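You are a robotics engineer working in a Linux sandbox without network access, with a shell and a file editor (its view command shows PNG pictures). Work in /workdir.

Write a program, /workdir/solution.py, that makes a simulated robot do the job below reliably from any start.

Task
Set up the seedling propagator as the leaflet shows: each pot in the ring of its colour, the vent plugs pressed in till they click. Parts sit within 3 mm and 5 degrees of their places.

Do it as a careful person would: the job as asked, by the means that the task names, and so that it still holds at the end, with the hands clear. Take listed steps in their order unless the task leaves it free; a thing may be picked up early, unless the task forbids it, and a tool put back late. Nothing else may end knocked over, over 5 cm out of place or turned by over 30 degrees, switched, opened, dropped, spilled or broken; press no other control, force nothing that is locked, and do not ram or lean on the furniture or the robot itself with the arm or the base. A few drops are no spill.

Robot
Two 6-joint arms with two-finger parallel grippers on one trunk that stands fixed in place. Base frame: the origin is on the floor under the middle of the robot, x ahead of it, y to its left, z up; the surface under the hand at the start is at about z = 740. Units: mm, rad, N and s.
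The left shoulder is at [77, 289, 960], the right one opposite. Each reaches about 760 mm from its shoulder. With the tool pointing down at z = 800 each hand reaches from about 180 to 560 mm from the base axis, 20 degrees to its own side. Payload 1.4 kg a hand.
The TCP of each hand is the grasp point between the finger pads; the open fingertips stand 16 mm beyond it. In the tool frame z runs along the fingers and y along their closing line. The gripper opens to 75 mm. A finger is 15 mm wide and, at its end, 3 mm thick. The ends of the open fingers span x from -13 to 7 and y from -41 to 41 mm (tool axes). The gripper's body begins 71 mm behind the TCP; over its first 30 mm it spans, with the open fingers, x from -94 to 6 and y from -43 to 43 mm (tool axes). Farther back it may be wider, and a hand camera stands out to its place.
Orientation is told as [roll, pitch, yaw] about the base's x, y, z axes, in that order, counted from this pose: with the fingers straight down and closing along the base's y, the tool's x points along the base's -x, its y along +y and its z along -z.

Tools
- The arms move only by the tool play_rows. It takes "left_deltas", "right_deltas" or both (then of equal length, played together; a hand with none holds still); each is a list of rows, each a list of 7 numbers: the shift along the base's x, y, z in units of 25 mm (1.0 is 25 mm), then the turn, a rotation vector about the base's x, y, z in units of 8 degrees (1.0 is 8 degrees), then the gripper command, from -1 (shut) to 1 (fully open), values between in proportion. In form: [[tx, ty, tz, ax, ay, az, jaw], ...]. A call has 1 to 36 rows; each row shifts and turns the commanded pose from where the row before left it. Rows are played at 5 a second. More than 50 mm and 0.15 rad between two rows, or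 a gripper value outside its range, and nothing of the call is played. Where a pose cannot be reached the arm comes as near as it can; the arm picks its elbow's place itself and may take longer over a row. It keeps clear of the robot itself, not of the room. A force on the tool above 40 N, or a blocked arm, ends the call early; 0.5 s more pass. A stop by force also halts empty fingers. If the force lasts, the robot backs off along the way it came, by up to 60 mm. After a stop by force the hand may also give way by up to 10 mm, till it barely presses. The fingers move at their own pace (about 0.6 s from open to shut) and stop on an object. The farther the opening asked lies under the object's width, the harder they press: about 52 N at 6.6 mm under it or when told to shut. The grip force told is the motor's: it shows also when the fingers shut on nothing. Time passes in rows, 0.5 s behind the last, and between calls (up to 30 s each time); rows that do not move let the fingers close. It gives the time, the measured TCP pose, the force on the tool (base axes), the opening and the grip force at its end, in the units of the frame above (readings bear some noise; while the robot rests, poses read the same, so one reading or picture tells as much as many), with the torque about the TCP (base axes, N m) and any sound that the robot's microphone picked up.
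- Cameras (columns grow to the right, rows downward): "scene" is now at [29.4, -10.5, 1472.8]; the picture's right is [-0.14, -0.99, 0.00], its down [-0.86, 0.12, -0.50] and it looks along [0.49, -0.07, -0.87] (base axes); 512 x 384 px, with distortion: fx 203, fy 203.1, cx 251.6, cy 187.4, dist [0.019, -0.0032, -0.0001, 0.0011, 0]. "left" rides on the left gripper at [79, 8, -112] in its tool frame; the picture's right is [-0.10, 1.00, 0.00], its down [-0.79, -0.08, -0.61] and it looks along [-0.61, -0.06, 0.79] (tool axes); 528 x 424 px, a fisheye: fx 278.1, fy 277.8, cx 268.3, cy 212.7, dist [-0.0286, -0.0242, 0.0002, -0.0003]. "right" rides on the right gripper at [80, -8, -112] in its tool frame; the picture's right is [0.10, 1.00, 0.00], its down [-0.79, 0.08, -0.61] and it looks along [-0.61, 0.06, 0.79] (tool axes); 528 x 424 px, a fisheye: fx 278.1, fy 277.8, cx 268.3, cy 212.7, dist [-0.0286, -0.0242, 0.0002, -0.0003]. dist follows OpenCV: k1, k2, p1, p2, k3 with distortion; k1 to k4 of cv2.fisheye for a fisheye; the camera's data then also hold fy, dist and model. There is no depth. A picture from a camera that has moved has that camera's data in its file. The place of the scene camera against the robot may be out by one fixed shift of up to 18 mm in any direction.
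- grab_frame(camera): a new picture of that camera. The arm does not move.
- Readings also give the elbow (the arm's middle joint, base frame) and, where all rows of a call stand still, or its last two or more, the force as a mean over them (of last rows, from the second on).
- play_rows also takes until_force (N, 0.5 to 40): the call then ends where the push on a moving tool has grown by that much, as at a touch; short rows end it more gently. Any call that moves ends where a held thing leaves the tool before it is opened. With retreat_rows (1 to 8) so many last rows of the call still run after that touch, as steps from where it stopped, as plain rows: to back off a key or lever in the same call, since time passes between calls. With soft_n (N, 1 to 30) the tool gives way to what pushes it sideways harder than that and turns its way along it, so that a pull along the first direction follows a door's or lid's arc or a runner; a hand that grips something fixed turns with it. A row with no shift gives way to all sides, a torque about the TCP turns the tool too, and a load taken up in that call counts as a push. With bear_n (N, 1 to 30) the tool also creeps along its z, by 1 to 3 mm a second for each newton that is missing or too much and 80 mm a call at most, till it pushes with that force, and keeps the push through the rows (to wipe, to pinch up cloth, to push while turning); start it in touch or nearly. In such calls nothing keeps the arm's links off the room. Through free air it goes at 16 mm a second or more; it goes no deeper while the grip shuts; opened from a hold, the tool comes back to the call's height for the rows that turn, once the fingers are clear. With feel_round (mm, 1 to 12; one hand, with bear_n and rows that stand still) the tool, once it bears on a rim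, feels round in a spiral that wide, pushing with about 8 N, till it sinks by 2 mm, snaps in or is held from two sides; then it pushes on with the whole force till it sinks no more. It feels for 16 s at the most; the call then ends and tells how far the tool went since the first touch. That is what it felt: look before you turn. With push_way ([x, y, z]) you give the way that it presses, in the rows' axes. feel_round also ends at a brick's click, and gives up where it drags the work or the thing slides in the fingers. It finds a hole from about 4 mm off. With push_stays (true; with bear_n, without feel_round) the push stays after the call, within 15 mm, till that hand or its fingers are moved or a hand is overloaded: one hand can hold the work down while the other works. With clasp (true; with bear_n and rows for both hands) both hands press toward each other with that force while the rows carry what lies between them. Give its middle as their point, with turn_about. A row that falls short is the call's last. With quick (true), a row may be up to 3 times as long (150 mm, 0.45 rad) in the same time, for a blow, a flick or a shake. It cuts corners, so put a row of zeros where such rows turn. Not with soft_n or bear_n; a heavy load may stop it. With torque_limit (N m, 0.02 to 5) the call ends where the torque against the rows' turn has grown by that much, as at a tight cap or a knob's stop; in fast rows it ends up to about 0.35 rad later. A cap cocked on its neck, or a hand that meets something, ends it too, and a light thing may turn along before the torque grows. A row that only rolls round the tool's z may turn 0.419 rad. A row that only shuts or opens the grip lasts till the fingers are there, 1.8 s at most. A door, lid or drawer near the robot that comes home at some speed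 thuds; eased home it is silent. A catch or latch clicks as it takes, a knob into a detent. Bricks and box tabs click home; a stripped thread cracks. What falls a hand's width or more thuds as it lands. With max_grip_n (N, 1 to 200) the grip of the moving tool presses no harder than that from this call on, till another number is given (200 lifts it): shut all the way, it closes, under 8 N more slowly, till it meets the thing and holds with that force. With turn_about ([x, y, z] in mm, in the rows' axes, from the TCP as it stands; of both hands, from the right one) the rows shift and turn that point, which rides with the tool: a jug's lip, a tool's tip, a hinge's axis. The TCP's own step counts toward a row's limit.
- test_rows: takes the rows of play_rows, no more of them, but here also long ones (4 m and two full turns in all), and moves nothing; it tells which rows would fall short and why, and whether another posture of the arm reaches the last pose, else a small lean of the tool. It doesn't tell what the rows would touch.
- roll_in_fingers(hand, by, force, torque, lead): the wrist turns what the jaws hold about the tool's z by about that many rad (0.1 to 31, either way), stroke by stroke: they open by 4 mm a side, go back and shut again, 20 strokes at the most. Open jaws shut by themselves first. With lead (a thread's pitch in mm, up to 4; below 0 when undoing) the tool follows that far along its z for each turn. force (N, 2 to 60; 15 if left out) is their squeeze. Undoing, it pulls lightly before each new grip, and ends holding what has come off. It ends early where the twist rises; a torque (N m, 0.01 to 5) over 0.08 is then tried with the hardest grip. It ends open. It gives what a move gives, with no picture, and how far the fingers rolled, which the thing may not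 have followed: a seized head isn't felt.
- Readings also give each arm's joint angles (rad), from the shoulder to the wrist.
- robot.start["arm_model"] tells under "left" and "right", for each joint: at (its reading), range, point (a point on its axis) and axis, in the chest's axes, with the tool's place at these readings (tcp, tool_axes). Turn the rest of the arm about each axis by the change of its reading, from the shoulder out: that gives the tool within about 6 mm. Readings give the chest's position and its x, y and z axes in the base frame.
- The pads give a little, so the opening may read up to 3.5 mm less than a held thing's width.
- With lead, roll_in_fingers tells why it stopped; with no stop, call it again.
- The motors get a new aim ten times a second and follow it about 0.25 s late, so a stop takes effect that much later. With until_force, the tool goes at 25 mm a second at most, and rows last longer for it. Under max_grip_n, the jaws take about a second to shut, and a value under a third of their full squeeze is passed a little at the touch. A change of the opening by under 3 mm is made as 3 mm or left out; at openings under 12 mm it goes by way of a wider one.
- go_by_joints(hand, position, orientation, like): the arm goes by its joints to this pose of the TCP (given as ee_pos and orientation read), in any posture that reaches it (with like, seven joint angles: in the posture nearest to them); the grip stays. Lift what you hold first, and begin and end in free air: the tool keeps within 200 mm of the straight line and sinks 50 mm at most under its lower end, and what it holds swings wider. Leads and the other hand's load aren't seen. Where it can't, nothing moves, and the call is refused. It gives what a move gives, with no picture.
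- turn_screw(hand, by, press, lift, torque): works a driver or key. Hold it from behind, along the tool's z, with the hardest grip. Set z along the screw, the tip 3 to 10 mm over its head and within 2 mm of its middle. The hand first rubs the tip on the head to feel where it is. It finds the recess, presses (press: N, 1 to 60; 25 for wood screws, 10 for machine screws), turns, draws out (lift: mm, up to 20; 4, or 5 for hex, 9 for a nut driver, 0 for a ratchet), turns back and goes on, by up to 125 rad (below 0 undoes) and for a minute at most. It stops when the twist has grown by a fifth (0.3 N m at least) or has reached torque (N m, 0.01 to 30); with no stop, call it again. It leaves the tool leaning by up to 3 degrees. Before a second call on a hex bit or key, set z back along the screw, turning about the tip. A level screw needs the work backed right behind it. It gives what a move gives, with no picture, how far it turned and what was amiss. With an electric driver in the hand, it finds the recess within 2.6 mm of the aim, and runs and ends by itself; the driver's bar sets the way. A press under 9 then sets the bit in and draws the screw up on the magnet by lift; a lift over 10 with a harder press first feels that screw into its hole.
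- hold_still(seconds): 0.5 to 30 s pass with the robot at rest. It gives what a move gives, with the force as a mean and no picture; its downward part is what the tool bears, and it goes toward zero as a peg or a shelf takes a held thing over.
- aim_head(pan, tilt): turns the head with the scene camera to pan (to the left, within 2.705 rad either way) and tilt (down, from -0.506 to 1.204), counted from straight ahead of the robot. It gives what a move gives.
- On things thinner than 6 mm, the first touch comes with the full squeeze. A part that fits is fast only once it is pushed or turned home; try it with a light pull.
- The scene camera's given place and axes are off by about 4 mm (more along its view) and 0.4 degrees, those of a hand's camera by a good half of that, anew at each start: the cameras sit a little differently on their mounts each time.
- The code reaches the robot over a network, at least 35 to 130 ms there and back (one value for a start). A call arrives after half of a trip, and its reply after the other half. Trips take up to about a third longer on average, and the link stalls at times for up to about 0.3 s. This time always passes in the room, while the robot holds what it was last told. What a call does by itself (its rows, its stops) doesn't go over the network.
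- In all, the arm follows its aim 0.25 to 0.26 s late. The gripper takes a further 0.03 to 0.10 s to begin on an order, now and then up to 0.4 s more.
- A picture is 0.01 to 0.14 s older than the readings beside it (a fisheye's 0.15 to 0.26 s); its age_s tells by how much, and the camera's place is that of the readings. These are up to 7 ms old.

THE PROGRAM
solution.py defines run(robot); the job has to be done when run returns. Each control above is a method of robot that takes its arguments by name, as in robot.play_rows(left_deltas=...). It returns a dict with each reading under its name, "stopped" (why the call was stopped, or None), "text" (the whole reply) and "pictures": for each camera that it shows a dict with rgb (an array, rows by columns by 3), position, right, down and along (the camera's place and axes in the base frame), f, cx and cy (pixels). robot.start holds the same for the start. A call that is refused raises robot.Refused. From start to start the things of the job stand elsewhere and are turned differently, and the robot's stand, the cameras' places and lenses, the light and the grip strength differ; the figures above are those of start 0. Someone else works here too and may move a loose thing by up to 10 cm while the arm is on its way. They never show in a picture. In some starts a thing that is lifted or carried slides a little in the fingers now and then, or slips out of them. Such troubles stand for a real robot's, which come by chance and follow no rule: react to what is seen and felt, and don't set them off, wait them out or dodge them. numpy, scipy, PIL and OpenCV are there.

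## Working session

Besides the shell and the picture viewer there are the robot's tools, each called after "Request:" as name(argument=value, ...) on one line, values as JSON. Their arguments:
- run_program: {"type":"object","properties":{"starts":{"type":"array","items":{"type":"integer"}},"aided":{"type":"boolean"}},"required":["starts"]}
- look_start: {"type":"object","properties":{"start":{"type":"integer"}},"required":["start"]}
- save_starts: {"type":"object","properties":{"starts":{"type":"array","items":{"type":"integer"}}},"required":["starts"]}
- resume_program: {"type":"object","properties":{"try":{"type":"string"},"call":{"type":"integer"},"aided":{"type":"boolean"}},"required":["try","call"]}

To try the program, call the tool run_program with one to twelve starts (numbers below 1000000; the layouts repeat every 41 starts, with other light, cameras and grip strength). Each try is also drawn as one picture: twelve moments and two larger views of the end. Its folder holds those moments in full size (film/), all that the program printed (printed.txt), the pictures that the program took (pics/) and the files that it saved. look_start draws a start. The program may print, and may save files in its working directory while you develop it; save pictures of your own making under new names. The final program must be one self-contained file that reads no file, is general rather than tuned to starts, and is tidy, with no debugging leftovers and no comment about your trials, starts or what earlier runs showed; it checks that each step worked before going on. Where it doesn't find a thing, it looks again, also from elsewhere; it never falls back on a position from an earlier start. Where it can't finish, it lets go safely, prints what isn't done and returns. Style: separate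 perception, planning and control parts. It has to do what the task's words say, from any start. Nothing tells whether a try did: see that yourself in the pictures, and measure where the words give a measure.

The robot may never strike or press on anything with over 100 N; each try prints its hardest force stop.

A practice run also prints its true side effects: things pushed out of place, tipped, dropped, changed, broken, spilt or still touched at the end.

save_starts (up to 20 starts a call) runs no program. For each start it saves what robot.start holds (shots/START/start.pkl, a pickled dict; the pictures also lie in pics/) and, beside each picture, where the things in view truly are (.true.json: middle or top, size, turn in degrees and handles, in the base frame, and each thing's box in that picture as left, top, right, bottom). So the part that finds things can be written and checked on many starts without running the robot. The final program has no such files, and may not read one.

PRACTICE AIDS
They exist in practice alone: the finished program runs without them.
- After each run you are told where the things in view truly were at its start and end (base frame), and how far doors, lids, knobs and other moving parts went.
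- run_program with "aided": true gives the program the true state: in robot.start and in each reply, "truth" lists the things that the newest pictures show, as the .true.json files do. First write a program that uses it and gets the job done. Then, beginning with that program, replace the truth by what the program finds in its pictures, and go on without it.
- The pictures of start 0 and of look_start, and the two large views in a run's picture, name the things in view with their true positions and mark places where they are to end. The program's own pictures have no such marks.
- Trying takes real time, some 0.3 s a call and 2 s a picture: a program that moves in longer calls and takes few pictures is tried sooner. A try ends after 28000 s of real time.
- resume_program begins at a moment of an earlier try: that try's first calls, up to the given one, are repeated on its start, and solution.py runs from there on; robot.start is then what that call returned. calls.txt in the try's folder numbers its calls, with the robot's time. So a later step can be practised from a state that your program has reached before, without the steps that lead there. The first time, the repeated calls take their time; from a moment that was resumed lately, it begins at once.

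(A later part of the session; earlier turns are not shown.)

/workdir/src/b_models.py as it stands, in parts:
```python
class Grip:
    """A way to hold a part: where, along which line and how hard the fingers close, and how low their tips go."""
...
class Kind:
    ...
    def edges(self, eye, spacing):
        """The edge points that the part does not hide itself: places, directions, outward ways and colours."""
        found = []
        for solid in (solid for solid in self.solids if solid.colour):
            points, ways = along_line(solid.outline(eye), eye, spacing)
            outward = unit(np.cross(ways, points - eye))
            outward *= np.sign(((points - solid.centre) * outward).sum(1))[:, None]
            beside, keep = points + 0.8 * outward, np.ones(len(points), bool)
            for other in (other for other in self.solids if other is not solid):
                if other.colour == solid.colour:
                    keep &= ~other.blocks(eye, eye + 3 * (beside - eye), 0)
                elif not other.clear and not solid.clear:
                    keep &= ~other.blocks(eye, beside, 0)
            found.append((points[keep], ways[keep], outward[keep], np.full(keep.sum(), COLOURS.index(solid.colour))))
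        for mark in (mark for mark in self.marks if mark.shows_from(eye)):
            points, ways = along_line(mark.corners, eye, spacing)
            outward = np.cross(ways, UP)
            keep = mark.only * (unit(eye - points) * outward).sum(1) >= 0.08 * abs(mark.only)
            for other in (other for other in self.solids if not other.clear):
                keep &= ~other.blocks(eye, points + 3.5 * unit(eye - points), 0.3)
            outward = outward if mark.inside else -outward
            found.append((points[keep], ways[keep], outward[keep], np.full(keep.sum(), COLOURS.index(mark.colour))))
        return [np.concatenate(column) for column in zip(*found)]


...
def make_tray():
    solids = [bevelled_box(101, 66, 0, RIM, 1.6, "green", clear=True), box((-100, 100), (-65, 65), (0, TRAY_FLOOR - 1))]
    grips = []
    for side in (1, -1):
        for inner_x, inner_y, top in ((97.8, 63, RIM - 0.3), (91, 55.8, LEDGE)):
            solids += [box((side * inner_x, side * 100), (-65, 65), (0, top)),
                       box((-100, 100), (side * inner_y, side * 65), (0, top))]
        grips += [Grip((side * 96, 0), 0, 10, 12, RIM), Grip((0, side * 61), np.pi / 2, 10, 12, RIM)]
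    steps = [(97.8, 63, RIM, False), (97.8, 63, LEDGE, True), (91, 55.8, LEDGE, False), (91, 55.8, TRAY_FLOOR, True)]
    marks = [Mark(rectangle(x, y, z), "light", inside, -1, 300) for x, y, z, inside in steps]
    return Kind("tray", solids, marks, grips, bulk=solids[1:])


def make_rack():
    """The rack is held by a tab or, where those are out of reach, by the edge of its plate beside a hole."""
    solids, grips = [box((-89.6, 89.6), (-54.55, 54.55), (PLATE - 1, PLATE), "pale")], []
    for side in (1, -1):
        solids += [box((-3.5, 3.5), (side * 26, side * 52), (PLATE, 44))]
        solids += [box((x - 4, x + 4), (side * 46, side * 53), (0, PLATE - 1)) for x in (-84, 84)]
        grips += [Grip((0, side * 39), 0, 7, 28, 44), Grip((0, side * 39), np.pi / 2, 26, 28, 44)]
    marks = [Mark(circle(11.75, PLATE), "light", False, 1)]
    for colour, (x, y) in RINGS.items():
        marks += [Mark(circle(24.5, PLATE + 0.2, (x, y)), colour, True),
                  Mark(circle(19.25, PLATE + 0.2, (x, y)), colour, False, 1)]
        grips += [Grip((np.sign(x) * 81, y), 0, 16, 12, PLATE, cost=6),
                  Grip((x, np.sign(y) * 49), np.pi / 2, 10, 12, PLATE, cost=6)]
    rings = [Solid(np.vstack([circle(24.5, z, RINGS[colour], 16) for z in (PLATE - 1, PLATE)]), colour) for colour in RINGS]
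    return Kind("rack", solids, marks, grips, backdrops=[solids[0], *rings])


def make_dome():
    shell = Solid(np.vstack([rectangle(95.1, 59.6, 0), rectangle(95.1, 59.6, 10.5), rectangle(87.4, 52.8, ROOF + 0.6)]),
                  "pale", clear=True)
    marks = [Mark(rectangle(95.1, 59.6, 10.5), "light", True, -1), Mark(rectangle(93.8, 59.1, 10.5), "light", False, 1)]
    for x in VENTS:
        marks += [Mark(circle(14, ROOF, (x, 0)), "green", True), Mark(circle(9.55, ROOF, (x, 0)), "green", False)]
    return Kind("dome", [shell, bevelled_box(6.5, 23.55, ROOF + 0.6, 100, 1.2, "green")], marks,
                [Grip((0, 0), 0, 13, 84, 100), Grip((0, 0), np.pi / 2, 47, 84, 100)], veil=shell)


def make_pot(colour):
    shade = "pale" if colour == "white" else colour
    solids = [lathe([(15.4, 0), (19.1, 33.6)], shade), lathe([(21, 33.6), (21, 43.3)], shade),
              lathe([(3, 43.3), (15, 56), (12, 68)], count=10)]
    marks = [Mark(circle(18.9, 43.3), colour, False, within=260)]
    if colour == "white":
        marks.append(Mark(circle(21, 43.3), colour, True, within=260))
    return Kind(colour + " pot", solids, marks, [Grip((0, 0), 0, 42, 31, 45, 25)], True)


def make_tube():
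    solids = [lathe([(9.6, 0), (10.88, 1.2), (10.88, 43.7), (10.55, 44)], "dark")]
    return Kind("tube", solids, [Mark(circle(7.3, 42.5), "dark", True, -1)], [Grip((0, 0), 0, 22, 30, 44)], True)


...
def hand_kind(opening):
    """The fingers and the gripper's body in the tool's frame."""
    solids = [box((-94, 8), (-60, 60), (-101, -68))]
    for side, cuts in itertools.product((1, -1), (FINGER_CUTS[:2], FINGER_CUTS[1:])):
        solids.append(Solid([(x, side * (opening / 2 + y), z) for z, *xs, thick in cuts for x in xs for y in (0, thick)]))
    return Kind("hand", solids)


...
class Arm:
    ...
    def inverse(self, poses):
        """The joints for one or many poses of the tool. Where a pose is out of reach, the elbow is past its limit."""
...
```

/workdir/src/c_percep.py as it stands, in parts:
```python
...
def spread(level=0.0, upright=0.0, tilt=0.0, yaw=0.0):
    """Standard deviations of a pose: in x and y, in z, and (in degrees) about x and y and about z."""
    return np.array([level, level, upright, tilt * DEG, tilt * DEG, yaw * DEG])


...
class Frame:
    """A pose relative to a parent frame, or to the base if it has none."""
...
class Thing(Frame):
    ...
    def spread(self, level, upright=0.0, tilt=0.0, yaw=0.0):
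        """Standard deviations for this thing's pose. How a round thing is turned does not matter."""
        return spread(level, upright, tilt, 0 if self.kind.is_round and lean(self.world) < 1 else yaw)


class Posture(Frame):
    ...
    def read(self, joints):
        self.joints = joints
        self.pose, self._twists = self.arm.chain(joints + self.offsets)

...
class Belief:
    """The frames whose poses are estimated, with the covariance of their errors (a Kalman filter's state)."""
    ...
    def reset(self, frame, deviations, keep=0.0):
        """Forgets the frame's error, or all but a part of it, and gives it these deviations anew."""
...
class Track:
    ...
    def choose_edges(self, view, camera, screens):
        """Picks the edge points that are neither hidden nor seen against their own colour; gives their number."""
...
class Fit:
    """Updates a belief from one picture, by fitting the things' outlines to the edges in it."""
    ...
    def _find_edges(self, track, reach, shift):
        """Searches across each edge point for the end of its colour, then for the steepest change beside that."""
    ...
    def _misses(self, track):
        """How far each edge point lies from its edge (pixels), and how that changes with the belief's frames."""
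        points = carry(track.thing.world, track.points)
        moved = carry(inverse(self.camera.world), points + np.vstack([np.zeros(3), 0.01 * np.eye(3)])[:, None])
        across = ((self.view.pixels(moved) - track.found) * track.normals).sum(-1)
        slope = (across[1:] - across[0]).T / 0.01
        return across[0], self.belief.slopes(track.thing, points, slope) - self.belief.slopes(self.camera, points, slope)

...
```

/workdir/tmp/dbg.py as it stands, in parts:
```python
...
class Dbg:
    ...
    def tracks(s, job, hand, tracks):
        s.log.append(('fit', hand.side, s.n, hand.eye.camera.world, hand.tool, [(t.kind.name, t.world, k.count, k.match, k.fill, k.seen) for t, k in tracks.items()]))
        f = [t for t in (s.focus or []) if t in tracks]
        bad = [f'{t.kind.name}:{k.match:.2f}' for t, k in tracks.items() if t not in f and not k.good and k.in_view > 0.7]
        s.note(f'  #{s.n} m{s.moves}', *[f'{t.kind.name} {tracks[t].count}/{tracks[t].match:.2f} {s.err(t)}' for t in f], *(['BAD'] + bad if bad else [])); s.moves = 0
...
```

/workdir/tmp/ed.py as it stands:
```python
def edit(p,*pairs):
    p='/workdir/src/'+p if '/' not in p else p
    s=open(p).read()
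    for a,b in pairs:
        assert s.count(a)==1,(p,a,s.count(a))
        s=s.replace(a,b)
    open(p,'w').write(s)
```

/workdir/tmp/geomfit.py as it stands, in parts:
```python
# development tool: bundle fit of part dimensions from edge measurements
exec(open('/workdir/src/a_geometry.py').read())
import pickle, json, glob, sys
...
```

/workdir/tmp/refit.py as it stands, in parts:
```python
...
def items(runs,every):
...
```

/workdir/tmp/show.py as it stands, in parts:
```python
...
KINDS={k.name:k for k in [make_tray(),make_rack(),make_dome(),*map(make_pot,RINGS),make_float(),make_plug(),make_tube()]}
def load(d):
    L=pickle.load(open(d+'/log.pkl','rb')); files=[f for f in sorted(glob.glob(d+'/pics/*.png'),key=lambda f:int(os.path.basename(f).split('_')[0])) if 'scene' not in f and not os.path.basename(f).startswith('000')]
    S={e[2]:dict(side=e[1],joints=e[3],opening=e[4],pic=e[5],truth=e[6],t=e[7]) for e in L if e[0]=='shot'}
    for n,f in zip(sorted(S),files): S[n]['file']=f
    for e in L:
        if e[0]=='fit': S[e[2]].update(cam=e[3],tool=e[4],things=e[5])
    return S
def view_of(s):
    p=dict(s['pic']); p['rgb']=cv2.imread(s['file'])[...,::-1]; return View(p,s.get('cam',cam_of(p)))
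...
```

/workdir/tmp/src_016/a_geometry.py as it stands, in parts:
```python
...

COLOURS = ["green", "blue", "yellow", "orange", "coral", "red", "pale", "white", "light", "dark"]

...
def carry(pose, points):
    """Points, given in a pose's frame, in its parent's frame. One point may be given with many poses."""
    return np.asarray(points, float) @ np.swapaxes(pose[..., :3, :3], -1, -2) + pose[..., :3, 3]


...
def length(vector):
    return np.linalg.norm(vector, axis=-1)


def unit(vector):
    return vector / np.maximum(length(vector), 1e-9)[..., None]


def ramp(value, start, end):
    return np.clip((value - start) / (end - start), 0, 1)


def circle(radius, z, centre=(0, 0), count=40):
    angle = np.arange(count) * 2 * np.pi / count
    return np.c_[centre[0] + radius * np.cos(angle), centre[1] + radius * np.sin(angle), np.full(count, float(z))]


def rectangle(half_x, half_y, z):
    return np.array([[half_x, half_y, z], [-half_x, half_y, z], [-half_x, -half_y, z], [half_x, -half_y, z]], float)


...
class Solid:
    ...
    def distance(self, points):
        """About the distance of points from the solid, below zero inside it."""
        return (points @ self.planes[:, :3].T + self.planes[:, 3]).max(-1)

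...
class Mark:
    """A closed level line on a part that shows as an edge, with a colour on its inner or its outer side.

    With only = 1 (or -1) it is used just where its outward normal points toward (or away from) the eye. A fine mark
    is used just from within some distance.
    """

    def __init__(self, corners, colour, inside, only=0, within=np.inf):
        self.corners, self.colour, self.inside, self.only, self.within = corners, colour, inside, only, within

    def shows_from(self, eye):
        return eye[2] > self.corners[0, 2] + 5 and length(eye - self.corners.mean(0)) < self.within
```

View /workdir/tmp/m.png

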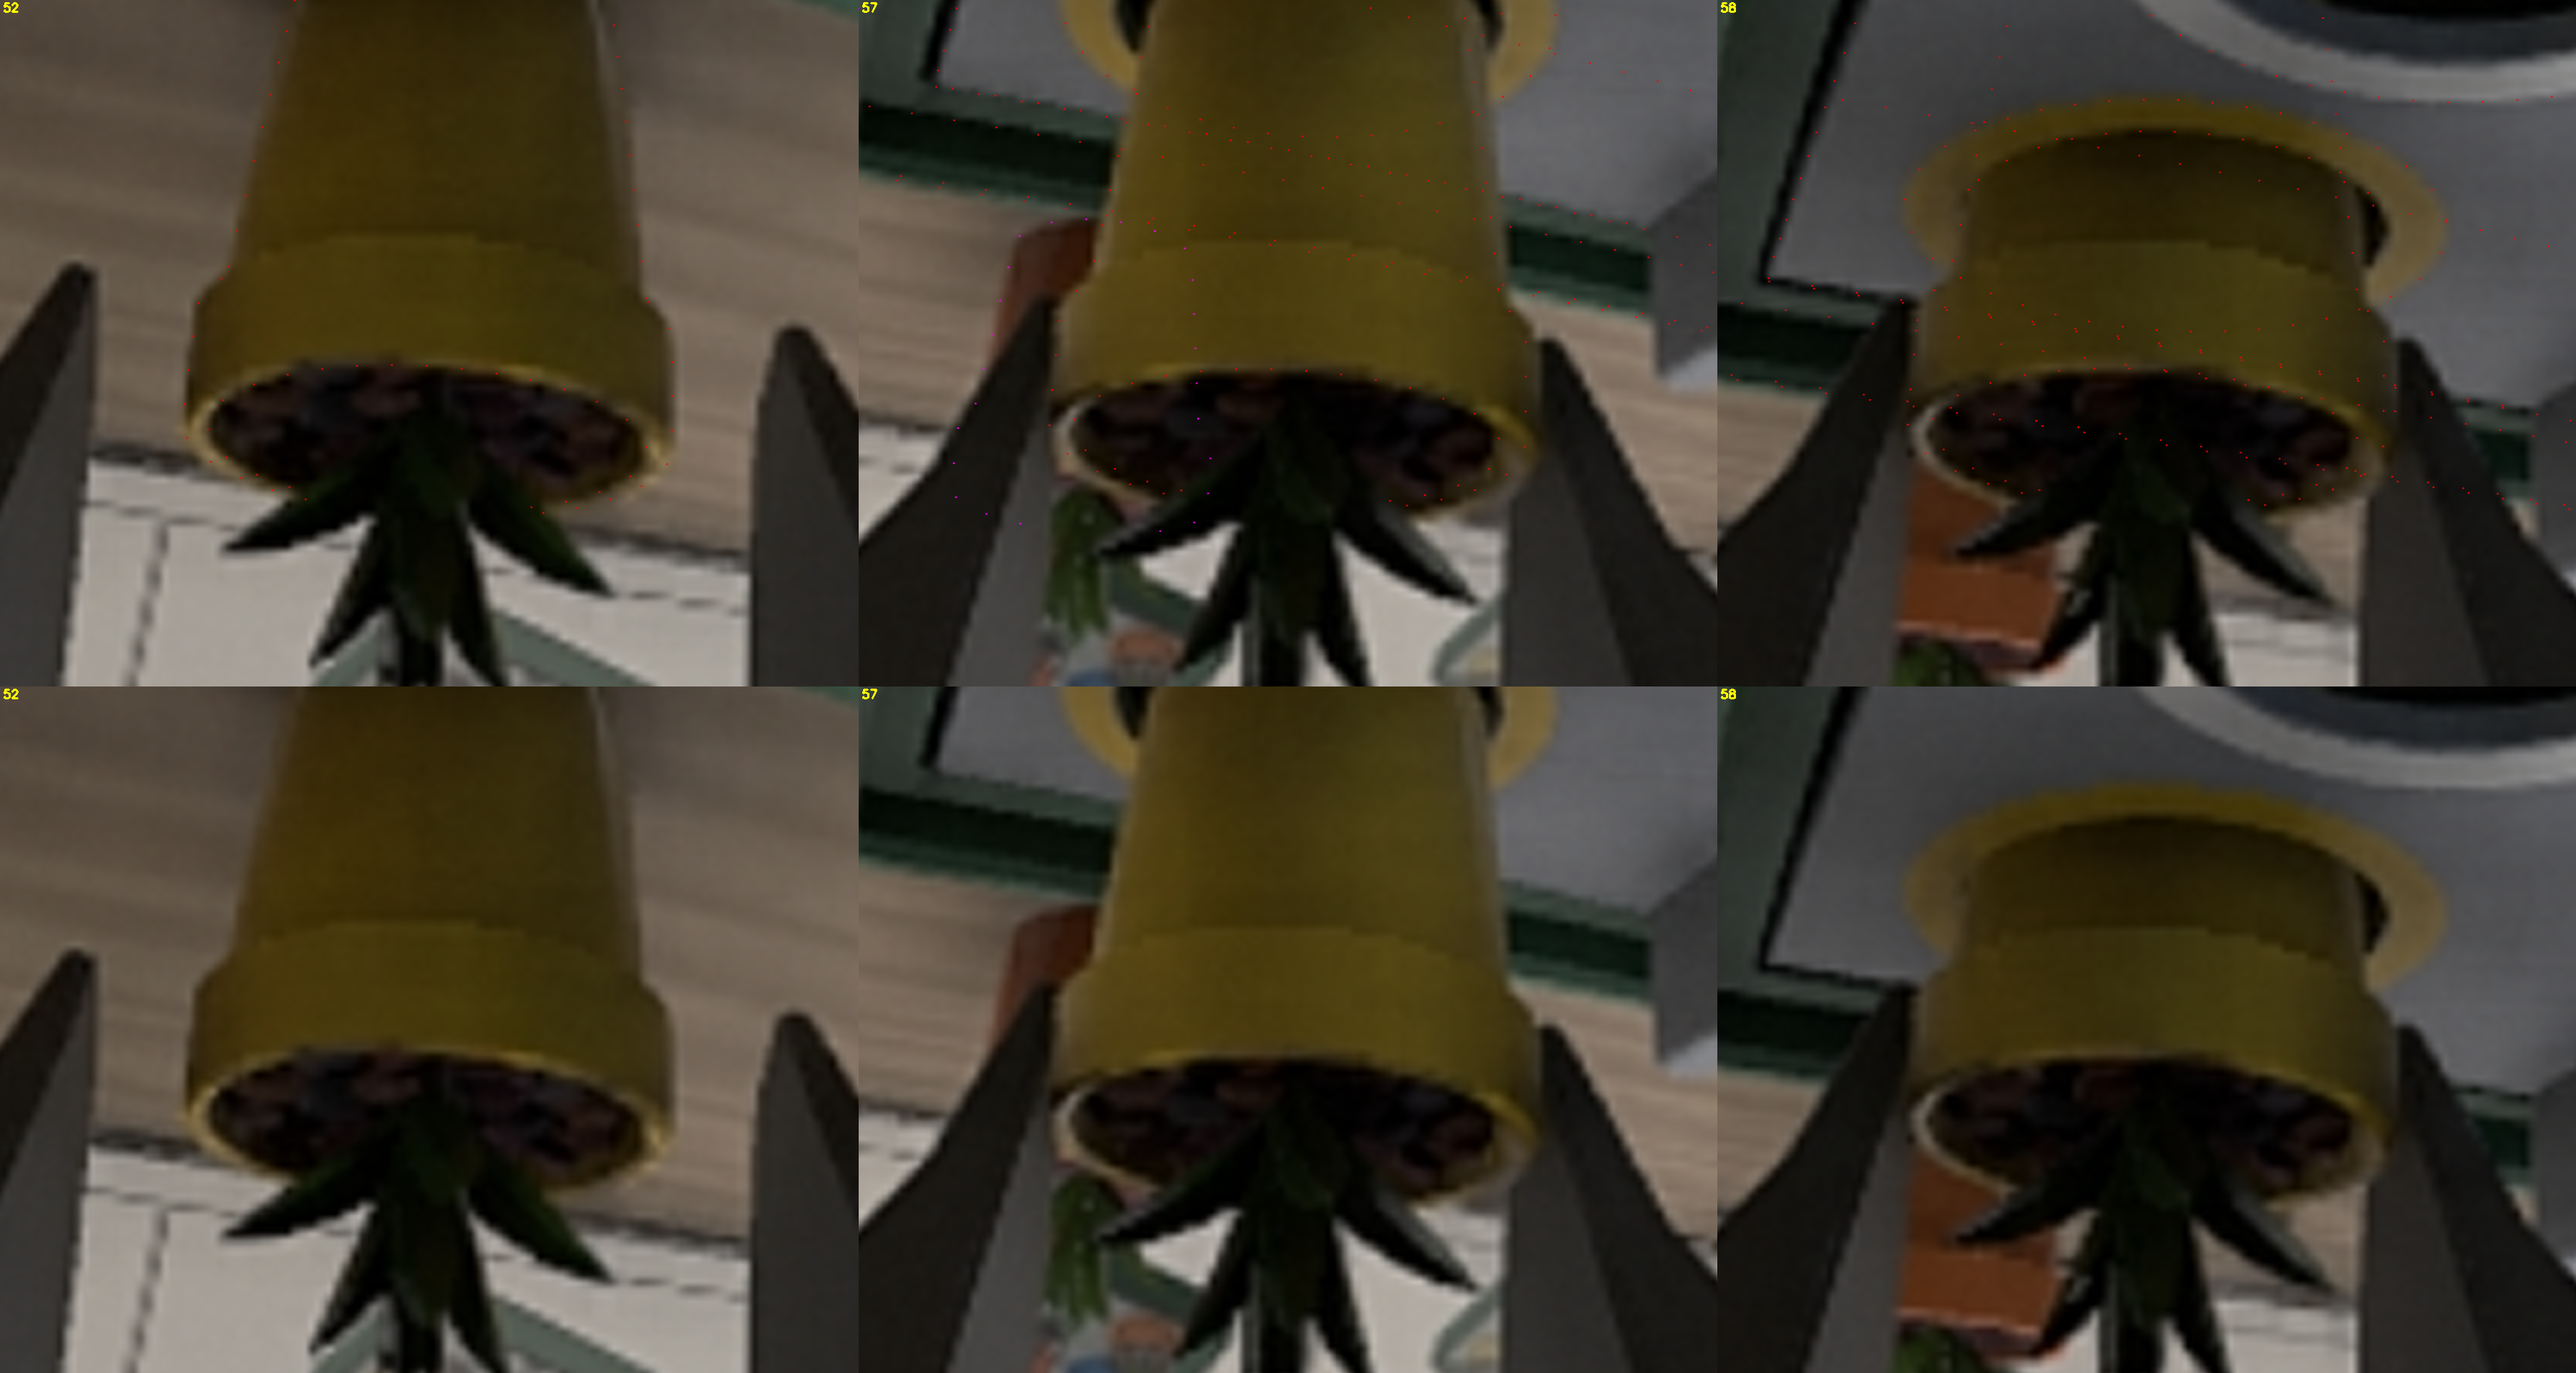

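```bash
cd /workdir && export OMP_NUM_THREADS=1 OPENBLAS_NUM_THREADS=1 && cat > tmp/potstat.py <<'E'
__name__='x'; exec(open('/workdir/tmp/show.py').read())
import collections
st=collections.defaultdict(list)
for d in sorted(glob.glob('runs/017_start*')):
    S=load(d)
    for n,s in S.items():
        if 'cam' not in s: continue
        ths=[Thing(KINDS[nm],pose=T) for nm,T,*_ in s['things']]
        v=None
        for th,(nm,T,c,m,f,_) in zip(ths,s['things']):
            if 'pot' not in nm or c<50 or m<0.5: continue
            e=carry(inverse(T),s['cam'][:3,3])
            if length(e-[0,0,40])>200: continue
            v=v or view_of(s); hand=Thing(hand_kind(round(s['opening'])),pose=s['tool'])
            b=Belief(); b.reset(th,spread(0.1,0.1,0.1)); F=Fit(v,Frame(pose=s['cam']),b,[th],ths+[hand]); k=F.tracks[th]
            k.choose_edges(v,s['cam'],ths+[hand]); F._find_edges(k,2,0); miss,_=F._misses(k)
            ok=np.minimum(2*k.weights,1)*ramp(np.abs(miss),1.6,0.8)
            P=k.points; r=length(P[:,:2]); near=(unit(P[:,:2])@unit(e[:2]))
            el=np.degrees(np.arctan2(e[2]-43,length(e[:2]))); eb=int(el//12)*12
            for p,ri,ne,o,mi,w in zip(P,r,near,ok,miss,k.weights):
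                g=('foot' if p[2]<0.5 else 'body' if p[2]<33.5 else 'collarlow' if p[2]<33.7 else 'collarside' if p[2]<43.2 else 'inner' if ri<20 else 'outer')
                if g in('inner','outer'): g+='N' if ne>0.4 else 'F' if ne<-0.4 else 'S'
                st[(nm=='white pot',eb,g)].append((o,mi,w))
for k in sorted(st):
    a=np.array(st[k]); good=a[:,2]>0.4
    if len(a)>30: print(k,len(a),'ok %.2f'%a[:,0].mean(),'miss %.2f sd %.2f'%(np.median(a[good,1]),a[good,1].std()))
E
python tmp/potstat.py
```

```text
(False, 12, 'body') 854 ok 0.79 miss 0.09 sd 0.94
(False, 12, 'collarlow') 186 ok 0.89 miss -0.40 sd 0.56
(False, 12, 'collarside') 151 ok 0.96 miss 0.12 sd 0.45
(False, 12, 'foot') 452 ok 0.90 miss -0.04 sd 0.58
(False, 12, 'innerF') 326 ok 0.12 miss -1.99 sd 1.12
(False, 12, 'innerN') 715 ok 0.93 miss -0.22 sd 0.52
(False, 12, 'innerS') 212 ok 0.16 miss -0.63 sd 1.88
(False, 12, 'outerF') 364 ok 0.59 miss -0.07 sd 1.07
(False, 12, 'outerS') 93 ok 0.51 miss 0.10 sd 1.19
(False, 24, 'body') 739 ok 0.78 miss -0.00 sd 0.85
(False, 24, 'collarlow') 290 ok 0.94 miss -0.14 sd 0.50
(False, 24, 'collarside') 232 ok 0.92 miss 0.02 sd 0.50
(False, 24, 'foot') 513 ok 0.78 miss 0.03 sd 0.50
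(False, 24, 'innerF') 229 ok 0.11 miss -2.48 sd 1.65
(False, 24, 'innerN') 825 ok 0.95 miss -0.07 sd 0.33
(False, 24, 'innerS') 368 ok 0.30 miss -0.08 sd 1.38
(False, 24, 'outerF') 268 ok 0.54 miss 0.56 sd 1.07
(False, 24, 'outerS') 189 ok 0.63 miss -0.15 sd 1.00
(False, 36, 'body') 748 ok 0.78 miss -0.21 sd 0.85
(False, 36, 'collarlow') 577 ok 0.97 miss 0.06 sd 0.41
(False, 36, 'collarside') 213 ok 0.93 miss 0.01 sd 0.45
(False, 36, 'foot') 688 ok 0.76 miss -0.07 sd 0.50
(False, 36, 'innerF') 117 ok 0.13 miss -2.33 sd 1.57
(False, 36, 'innerN') 1294 ok 0.86 miss -0.06 sd 0.48
(False, 36, 'innerS') 723 ok 0.48 miss -0.34 sd 1.06
(False, 36, 'outerF') 293 ok 0.63 miss -0.12 sd 0.91
(False, 36, 'outerS') 269 ok 0.80 miss -0.16 sd 0.54
(False, 48, 'body') 175 ok 0.74 miss -0.37 sd 0.88
(False, 48, 'collarlow') 179 ok 0.98 miss 0.10 sd 0.36
(False, 48, 'collarside') 86 ok 0.94 miss -0.01 sd 0.34
(False, 48, 'foot') 258 ok 0.65 miss -0.22 sd 0.49
(False, 48, 'innerN') 361 ok 0.94 miss -0.08 sd 0.24
(False, 48, 'innerS') 202 ok 0.53 miss -0.12 sd 0.76
(False, 48, 'outerF') 90 ok 0.53 miss 0.06 sd 0.88
(False, 48, 'outerS') 175 ok 0.76 miss -0.24 sd 0.54
(False, 60, 'collarlow') 261 ok 0.83 miss -0.09 sd 0.83
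(False, 60, 'collarside') 52 ok 0.94 miss -0.05 sd 0.25
(False, 60, 'foot') 128 ok 0.55 miss 0.42 sd 1.37
(False, 60, 'innerF') 32 ok 0.34 miss -2.12 sd 1.53
(False, 60, 'innerN') 363 ok 0.71 miss -0.11 sd 0.55
(False, 60, 'innerS') 292 ok 0.52 miss -0.15 sd 0.80
(False, 60, 'outerF') 172 ok 0.90 miss -0.05 sd 0.39
(False, 60, 'outerN') 41 ok 0.95 miss -0.12 sd 0.17
(False, 60, 'outerS') 239 ok 0.96 miss -0.07 sd 0.35
(False, 72, 'innerF') 50 ok 0.78 miss -0.40 sd 0.52
(False, 72, 'outerF') 108 ok 0.75 miss -0.45 sd 0.38
(False, 72, 'outerS') 59 ok 1.00 miss -0.20 sd 0.25
(True, 12, 'body') 82 ok 0.60 miss -0.34 sd 0.88
(True, 12, 'foot') 54 ok 0.55 miss -0.38 sd 0.98
(True, 12, 'innerN') 63 ok 1.00 miss -0.34 sd 0.23
(True, 12, 'outerF') 59 ok 0.95 miss -0.69 sd 0.37
(True, 12, 'outerN') 71 ok 0.97 miss -0.49 sd 0.46
(True, 12, 'outerS') 41 ok 1.00 miss -0.43 sd 0.24
(True, 24, 'body') 150 ok 0.79 miss -0.44 sd 0.48
(True, 24, 'collarlow') 46 ok 0.95 miss -0.18 sd 0.41
(True, 24, 'collarside') 55 ok 0.89 miss 0.02 sd 0.55
(True, 24, 'foot') 134 ok 0.49 miss -0.16 sd 0.85
(True, 24, 'innerF') 46 ok 0.96 miss -0.06 sd 0.57
(True, 24, 'innerN') 159 ok 1.00 miss -0.12 sd 0.23
(True, 24, 'innerS') 75 ok 1.00 miss -0.03 sd 0.25
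(True, 24, 'outerF') 94 ok 0.96 miss -0.50 sd 0.24
(True, 24, 'outerN') 176 ok 0.98 miss -0.23 sd 0.23
(True, 24, 'outerS') 134 ok 0.99 miss -0.22 sd 0.25
(True, 36, 'body') 433 ok 0.91 miss -0.44 sd 0.42
(True, 36, 'collarlow') 304 ok 0.95 miss -0.01 sd 0.38
(True, 36, 'collarside') 120 ok 0.83 miss 0.05 sd 0.62
(True, 36, 'foot') 458 ok 0.49 miss -0.07 sd 0.53
(True, 36, 'innerF') 98 ok 0.88 miss 0.12 sd 0.73
(True, 36, 'innerN') 879 ok 1.00 miss 0.02 sd 0.28
(True, 36, 'innerS') 485 ok 0.88 miss -0.25 sd 0.66
(True, 36, 'outerF') 328 ok 0.67 miss -0.34 sd 0.79
(True, 36, 'outerN') 955 ok 0.85 miss 0.02 sd 0.69
(True, 36, 'outerS') 423 ok 0.85 miss -0.12 sd 0.70
(True, 48, 'body') 148 ok 0.92 miss -0.49 sd 0.38
(True, 48, 'collarlow') 154 ok 0.89 miss -0.08 sd 0.56
(True, 48, 'collarside') 77 ok 0.83 miss 0.30 sd 0.58
(True, 48, 'foot') 209 ok 0.47 miss -0.32 sd 0.57
(True, 48, 'innerN') 297 ok 1.00 miss 0.01 sd 0.22
(True, 48, 'innerS') 172 ok 0.99 miss -0.03 sd 0.29
(True, 48, 'outerF') 133 ok 0.97 miss -0.28 sd 0.31
(True, 48, 'outerN') 331 ok 0.97 miss -0.00 sd 0.43
(True, 48, 'outerS') 338 ok 1.00 miss -0.11 sd 0.23
(True, 72, 'innerF') 117 ok 0.99 miss -0.09 sd 0.17
(True, 72, 'innerS') 174 ok 1.00 miss -0.03 sd 0.13
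(True, 72, 'outerF') 729 ok 1.00 miss -0.08 sd 0.13
(True, 72, 'outerN') 73 ok 1.00 miss -0.18 sd 0.08
(True, 72, 'outerS') 389 ok 1.00 miss -0.05 sd 0.12
(True, 84, 'innerF') 75 ok 0.99 miss -0.05 sd 0.12
(True, 84, 'innerS') 48 ok 1.00 miss -0.06 sd 0.12
(True, 84, 'outerF') 182 ok 1.00 miss -0.07 sd 0.10
(True, 84, 'outerS') 111 ok 1.00 miss -0.05 sd 0.10
```

```bash
cd /workdir && export OMP_NUM_THREADS=1 OPENBLAS_NUM_THREADS=1 && grep -l "left the tool" runs/*/dbg.txt runs/*/calls.txt 2>/dev/null; python - <<'E'
exec(open('tmp/ed.py').read())
edit('a_geometry.py',
('''    With only = 1 (or -1) it is used just where its outward normal points toward (or away from) the eye. A fine mark
    is used just from within some distance.
    """

    def __init__(self, corners, colour, inside, only=0, within=np.inf):
        self.corners, self.colour, self.inside, self.only, self.within = corners, colour, inside, only, within

    def shows_from(self, eye):
        return eye[2] > self.corners[0, 2] + 5 and length(eye - self.corners.mean(0)) < self.within
''','''    With facing above (or below) zero it is used just where its outward normal points toward (or away from) the eye by
    that much. Some marks are used just from within some distance, or just from steeply above.
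    """

    def __init__(self, corners, colour, inside, facing=0.0, within=np.inf, steep=0.04):
        self.corners, self.colour, self.inside = corners, colour, inside
        self.facing, self.within, self.steep = facing, within, steep

    def shows_from(self, eye):
        sight = eye - self.corners.mean(0)
        return unit(sight)[2] > self.steep and length(sight) < self.within
'''))
edit('b_models.py',
('keep = mark.only * (unit(eye - points) * outward).sum(1) >= 0.08 * abs(mark.only)','keep = np.sign(mark.facing) * (unit(eye - points) * outward).sum(1) >= abs(mark.facing)'),
('"light", inside, -1, 300)','"light", inside, FAR, 300)'),
('"light", False, 1)]\n    for colour','"light", False, NEAR)]\n    for colour'),
('colour, False, 1)]','colour, False, NEAR)]'),
('''    marks = [Mark(rectangle(95.1, 59.6, 10.5), "light", True, -1), Mark(rectangle(93.8, 59.1, 10.5), "light", False, 1)]''',
 '''    marks = [Mark(rectangle(95.1, 59.6, 10.5), "light", True, FAR), Mark(rectangle(93.8, 59.1, 10.5), "light", False, NEAR)]'''),
('"dark", True, -1)','"dark", True, FAR)'),
('''    marks = [Mark(circle(18.9, 43.3), colour, False, within=260)]
    if colour == "white":
        marks.append(Mark(circle(21, 43.3), colour, True, within=260))
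''','''    inner, outer = circle(18.9, 43.3), circle(21, 43.3)
    marks = [Mark(inner, colour, False, 0.35, 260), Mark(inner, colour, False, within=260, steep=0.92)]
    if colour == "white":
        marks = [Mark(inner, colour, False, within=260), Mark(outer, colour, True, within=260)]
'''),
('Grip((0, 0), 0, 42, 31, 45, 25)','Grip((0, 0), 0, 42, 29, 45, 30)'))
edit('a_geometry.py',('''COLOURS = ["green"''','''NEAR, FAR = 0.08, -0.08
COLOURS = ["green"'''))
E
python tmp/fake.py 1 5 17 28 | cut -c1-330; python build.py
```

```text
runs/017_start1/dbg.txt
1 sim 419 calls 230 pics 115 cpu 7 ra:r7/20(0.3) tu:r22/10(0.2) fl:r12/10(0.0) or:r42/35(3.1) ye:r42/35(2.9) wh:r42/10(0.2) bl:r42/15(0.3) do:l47/40(9.0)> do:r47/35(3.1) pl:r28/15(0.1) pl:r28/15(0.1)
5 sim 596 calls 321 pics 163 cpu 20 tr:r10/20(28.5)> bl:r42/10(3.2)> ye:r42/10(3.5)> ra:r26/45(6.8)> ra:r7/15(0.4) tu:r22/25(0.7) fl:r12/25(0.7) bl:r42/15(0.3) ye:r42/20(0.5) wh:r42/30(1.8) or:r42/25(1.0) pl:l28/20(3.4)> do:l13/55(10.8)> do:r13/30(1.5) pl:r28/30(1.5) pl:l28/20(4.1)> pl:r28/25(0.7)
17 sim 477 calls 240 pics 115 cpu 15 ra:r7/35(2.7) tu:l22/35(3.1) fl:l12/35(2.7) wh:l42/45(7.5) ye:r42/10(4.1)> or:r42/35(2.9) ye:l42/25(0.9) bl:r42/25(0.9) do:l13/40(4.8) pl:l28/35(2.7) pl:r28/35(2.6)
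28 sim 423 calls 215 pics 107 cpu 17 ra:r7/15(0.3) tu:r22/-45(4.4) fl:r12/-50(3.7) wh:r42/10(0.3) or:r42/0(0.5) ye:r42/10(0.2) bl:r42/-15(2.9) do:r13/30(1.7) pl:r28/10(0.3) pl:r28/10(0.0)
2026 lines
```

Request:
run_program(starts=[5,8,12,13,14,15,17,22,23,26,28,29], aided=true)

```text
start 5: the program ran to its end; ended at 1164 s after 843 calls; force stops 0; side effects: none; picture: runs/018_start5/film.png
truly, at the start (base frame, mm): green water tray middle [650.0, -119.0, 757.0], turned -158.0 degrees; grey pot rack middle [711.0, -406.0, 762.0], turned 153.0 degrees; clear dome middle [705.0, 143.0, 790.0], turned -133.0 degrees; orange seedling pot middle [488.0, -72.0, 774.0], turned -84.0 degrees; white seedling pot middle [483.0, -211.0, 773.0], turned -56.0 degrees; blue seedling pot middle [441.0, -292.0, 774.0], turned 50.0 degrees; yellow seedling pot middle [504.0, -390.0, 773.0], turned -51.0 degrees; black gauge tube middle [398.0, -42.0, 762.0], turned 74.0 degrees; orange float middle [472.0, 71.0, 773.0], turned 74.0 degrees; red vent plug middle [546.0, 54.0, 750.0], turned 151.0 degrees; red vent plug middle [530.0, 125.0, 750.0], turned -13.0 degrees; white seedling box inner wall middle [422.0, 520.0, 741.0], turned to 0.0 degrees (shut 90.0, open 0.0); white seedling box wall top middle [445.0, 520.0, 741.0], turned to -0.0 degrees (shut 90.0, open 0.0); white seedling box right front ear middle [467.0, 413.0, 741.0], turned to -0.0 degrees (shut 90.0, open 0.0); white seedling box front wall middle [469.0, 520.0, 741.0], turned to -0.0 degrees (shut 90.0, open 0.0); sealed seedling dish middle [495.0, 320.0, 748.0], turned 90.0 degrees
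truly, at the end (base frame, mm): green water tray middle [600.0, -195.0, 757.0], turned -74.0 degrees; grey pot rack middle [599.0, -194.0, 766.0], turned 106.0 degrees; clear dome middle [600.0, -195.0, 816.0], turned -74.0 degrees; orange seedling pot middle [639.0, -239.0, 778.0], turned -113.0 degrees; white seedling pot middle [611.0, -132.0, 777.0], turned -12.0 degrees; blue seedling pot middle [589.0, -254.0, 778.0], turned 111.0 degrees; yellow seedling pot middle [558.0, -148.0, 777.0], turned 8.0 degrees; orange float middle [600.0, -194.0, 781.0], turned 15.0 degrees; red vent plug middle [585.0, -142.0, 848.0], turned 60.0 degrees; red vent plug middle [615.0, -248.0, 848.0], turned -75.0 degrees; white seedling box inner wall middle [422.0, 520.0, 741.0], turned to 0.0 degrees (shut 90.0, open 0.0); white seedling box wall top middle [445.0, 520.0, 741.0], turned to -0.0 degrees (shut 90.0, open 0.0); white seedling box right front ear middle [467.0, 413.0, 741.0], turned to -0.0 degrees (shut 90.0, open 0.0); white seedling box front wall middle [469.0, 520.0, 741.0], turned to -0.0 degrees (shut 90.0, open 0.0); sealed seedling dish middle [495.0, 320.0, 748.0], turned 90.0 degrees; white seedling box left front ear middle [467.0, 627.0, 741.0], turned to -0.0 degrees (shut 90.0, open 0.0)
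truly, parts that move: white seedling box inner wall turns from 90 (shut) to 0 (open) degrees: 0 at the start, 0 to 0 on the way, 0 at the end; white seedling box wall top turns from 90 (shut) to 0 (open) degrees: -0 at the start, -0 to -0 on the way, -0 at the end; white seedling box right front ear turns from 90 (shut) to 0 (open) degrees: -0 at the start, -0 to -0 on the way, -0 at the end; white seedling box front wall turns from 90 (shut) to 0 (open) degrees: -0 at the start, -0 to -0 on the way, -0 at the end; white seedling box right side turns from 90 (shut) to 0 (open) degrees: 0 at the start, 0 to 0 on the way, 0 at the end; white seedling box right back ear turns from 90 (shut) to 0 (open) degrees: 0 at the start, 0 to 0 on the way, 0 at the end; white seedling box right lid wing turns from 90 (shut) to 0 (open) degrees: 0 at the start, 0 to 0 on the way, 0 at the end; white seedling box left front ear turns from 90 (shut) to 0 (open) degrees: -0 at the start, -0 to -0 on the way, -0 at the end
leaflet [ 872. -140.] 0.7544649
leaflet [878. 524.] 0.64373875
Trying again: the rack cannot be put down as it is held.
Trying again: the rack cannot be put down as it is held.
Trying again: the right arm was stopped (out of reach).
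Trying again: the plug cannot be put down as it is held.
Trying again: the plug cannot be put down as it is held.
Trying again: the plug cannot be put down as it is held.
The propagator is set up.

start 8: the program ran to its end; ended at 805 s after 587 calls; force stops 0; side effects: none; picture: runs/018_start8/film.png
truly, at the start (base frame, mm): green water tray middle [590.0, -141.0, 757.0], turned 170.0 degrees; grey pot rack middle [668.0, -388.0, 762.0], turned -100.0 degrees; clear dome middle [676.0, 107.0, 790.0], turned 95.0 degrees; orange seedling pot middle [429.0, -443.0, 774.0], turned -31.0 degrees; white seedling pot middle [435.0, -373.0, 773.0], turned -86.0 degrees; blue seedling pot middle [419.0, -153.0, 774.0], turned 171.0 degrees; yellow seedling pot middle [537.0, -397.0, 773.0], turned -102.0 degrees; black gauge tube middle [370.0, 124.0, 762.0], turned -91.0 degrees; orange float middle [440.0, 3.0, 773.0], turned 87.0 degrees; red vent plug middle [514.0, -2.0, 750.0], turned -180.0 degrees; red vent plug middle [448.0, 189.0, 750.0], turned 48.0 degrees; white seedling box right front ear middle [417.0, 413.0, 741.0], turned to -0.0 degrees (shut 90.0, open 0.0); white seedling box inner wall middle [372.0, 520.0, 741.0], turned to 0.0 degrees (shut 90.0, open 0.0); white seedling box wall top middle [395.0, 520.0, 741.0], turned to -0.0 degrees (shut 90.0, open 0.0); white seedling box front wall middle [419.0, 520.0, 741.0], turned to -0.0 degrees (shut 90.0, open 0.0); sealed seedling dish middle [445.0, 320.0, 748.0], turned 90.0 degrees
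truly, at the end (base frame, mm): green water tray middle [548.0, -155.0, 757.0], turned 104.0 degrees; grey pot rack middle [549.0, -154.0, 766.0], turned -76.0 degrees; clear dome middle [549.0, -154.0, 816.0], turned 105.0 degrees; orange seedling pot middle [511.0, -106.0, 778.0], turned 42.0 degrees; white seedling pot middle [537.0, -214.0, 777.0], turned -102.0 degrees; blue seedling pot middle [563.0, -93.0, 778.0], turned 171.0 degrees; yellow seedling pot middle [591.0, -201.0, 777.0], turned -118.0 degrees; black gauge tube middle [550.0, -154.0, 766.0], turned -124.0 degrees; red vent plug middle [563.0, -208.0, 848.0], turned -119.0 degrees; red vent plug middle [535.0, -101.0, 848.0], turned 47.0 degrees; white seedling box inner wall middle [372.0, 520.0, 741.0], turned to 0.0 degrees (shut 90.0, open 0.0); white seedling box right front ear middle [417.0, 413.0, 741.0], turned to -0.0 degrees (shut 90.0, open 0.0); white seedling box wall top middle [395.0, 520.0, 741.0], turned to -0.0 degrees (shut 90.0, open 0.0); white seedling box front wall middle [419.0, 520.0, 741.0], turned to -0.0 degrees (shut 90.0, open 0.0); sealed seedling dish middle [445.0, 320.0, 748.0], turned 90.0 degrees; white seedling box left front ear middle [417.0, 627.0, 741.0], turned to -0.0 degrees (shut 90.0, open 0.0)
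truly, parts that move: white seedling box right front ear turns from 90 (shut) to 0 (open) degrees: -0 at the start, -0 to -0 on the way, -0 at the end; white seedling box inner wall turns from 90 (shut) to 0 (open) degrees: 0 at the start, 0 to 0 on the way, 0 at the end; white seedling box wall top turns from 90 (shut) to 0 (open) degrees: -0 at the start, -0 to -0 on the way, -0 at the end; white seedling box front wall turns from 90 (shut) to 0 (open) degrees: -0 at the start, -0 to -0 on the way, -0 at the end; white seedling box right side turns from 90 (shut) to 0 (open) degrees: 0 at the start, 0 to 0 on the way, 0 at the end; white seedling box right back ear turns from 90 (shut) to 0 (open) degrees: 0 at the start, 0 to 0 on the way, 0 at the end; white seedling box right lid wing turns from 90 (shut) to 0 (open) degrees: 0 at the start, 0 to 0 on the way, 0 at the end; white seedling box left front ear turns from 90 (shut) to 0 (open) degrees: -0 at the start, -0 to -0 on the way, -0 at the end
leaflet [ 818. -164.] 0.79251057
leaflet [818. 524.] 0.74188036
Trying again: the fingers missed the yellow pot.
The propagator is set up.

start 12: the program ran to its end; ended at 768 s after 517 calls; force stops 0; side effects: none; picture: runs/018_start12/film.png
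truly, at the start (base frame, mm): green water tray middle [407.0, -199.0, 757.0], turned -105.0 degrees; grey pot rack middle [419.0, -578.0, 762.0], turned -113.0 degrees; clear dome middle [468.0, 84.0, 790.0], turned 107.0 degrees; orange seedling pot middle [359.0, -382.0, 774.0], turned -44.0 degrees; white seedling pot middle [245.0, -58.0, 773.0], turned 175.0 degrees; blue seedling pot middle [286.0, -361.0, 774.0], turned 3.0 degrees; yellow seedling pot middle [669.0, -478.0, 773.0], turned -84.0 degrees; black gauge tube middle [323.0, 162.0, 762.0], turned -37.0 degrees; orange float middle [347.0, 43.0, 773.0], turned 85.0 degrees; red vent plug middle [542.0, -78.0, 750.0], turned 37.0 degrees; red vent plug middle [268.0, -116.0, 750.0], turned -165.0 degrees; sealed seedling dish middle [345.0, 270.0, 748.0], turned 90.0 degrees; moss brick middle [465.0, 270.0, 748.0], turned -2.0 degrees; white seedling box right front ear middle [317.0, 363.0, 741.0], turned to -0.0 degrees (shut 90.0, open 0.0); white seedling box right side middle [406.0, 363.0, 741.0], turned to 0.0 degrees (shut 90.0, open 0.0)
truly, at the end (base frame, mm): green water tray middle [408.0, -199.0, 757.0], turned -105.0 degrees; grey pot rack middle [408.0, -200.0, 766.0], turned -106.0 degrees; clear dome middle [468.0, 84.0, 790.0], turned 107.0 degrees; orange seedling pot middle [359.0, -382.0, 774.0], turned -44.0 degrees; white seedling pot middle [365.0, -246.0, 777.0], turned -111.0 degrees; blue seedling pot middle [450.0, -152.0, 778.0], turned 105.0 degrees; yellow seedling pot middle [664.0, -488.0, 773.0], turned -95.0 degrees; black gauge tube middle [408.0, -200.0, 766.0], turned -70.0 degrees; orange float middle [407.0, -200.0, 781.0], turned 70.0 degrees;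 red vent plug middle [542.0, -78.0, 750.0], turned 37.0 degrees; red vent plug middle [268.0, -116.0, 750.0], turned -165.0 degrees; white seedling box inner wall middle [272.0, 470.0, 741.0], turned to 0.0 degrees (shut 90.0, open 0.0); white seedling box wall top middle [295.0, 470.0, 741.0], turned to -0.0 degrees (shut 90.0, open 0.0); white seedling box front wall middle [319.0, 470.0, 741.0], turned to -0.0 degrees (shut 90.0, open 0.0); white seedling box right front ear middle [317.0, 363.0, 741.0], turned to -0.0 degrees (shut 90.0, open 0.0); white seedling box left front ear middle [317.0, 577.0, 741.0], turned to -0.0 degrees (shut 90.0, open 0.0)
truly, parts that move: white seedling box right front ear turns from 90 (shut) to 0 (open) degrees: -0 at the start, -0 to -0 on the way, -0 at the end; white seedling box right side turns from 90 (shut) to 0 (open) degrees: 0 at the start, 0 to 0 on the way, 0 at the end; white seedling box inner wall turns from 90 (shut) to 0 (open) degrees: 0 at the start, 0 to 0 on the way, 0 at the end; white seedling box wall top turns from 90 (shut) to 0 (open) degrees: -0 at the start, -0 to -0 on the way, -0 at the end; white seedling box front wall turns from 90 (shut) to 0 (open) degrees: -0 at the start, -0 to -0 on the way, -0 at the end; white seedling box left front ear turns from 90 (shut) to 0 (open) degrees: -0 at the start, -0 to -0 on the way, -0 at the end; white seedling box right back ear turns from 90 (shut) to 0 (open) degrees: 0 at the start, 0 to 0 on the way, 0 at the end; white seedling box back wall turns from 90 (shut) to 0 (open) degrees: -0 at the start, -0 to -0 on the way, -0 at the end
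leaflet [662. -44.] 0.8996066
leaflet [710. 476.] 0.71052426
Trying again: the rack does not go in.
Trying again: the fingers missed the yellow pot.
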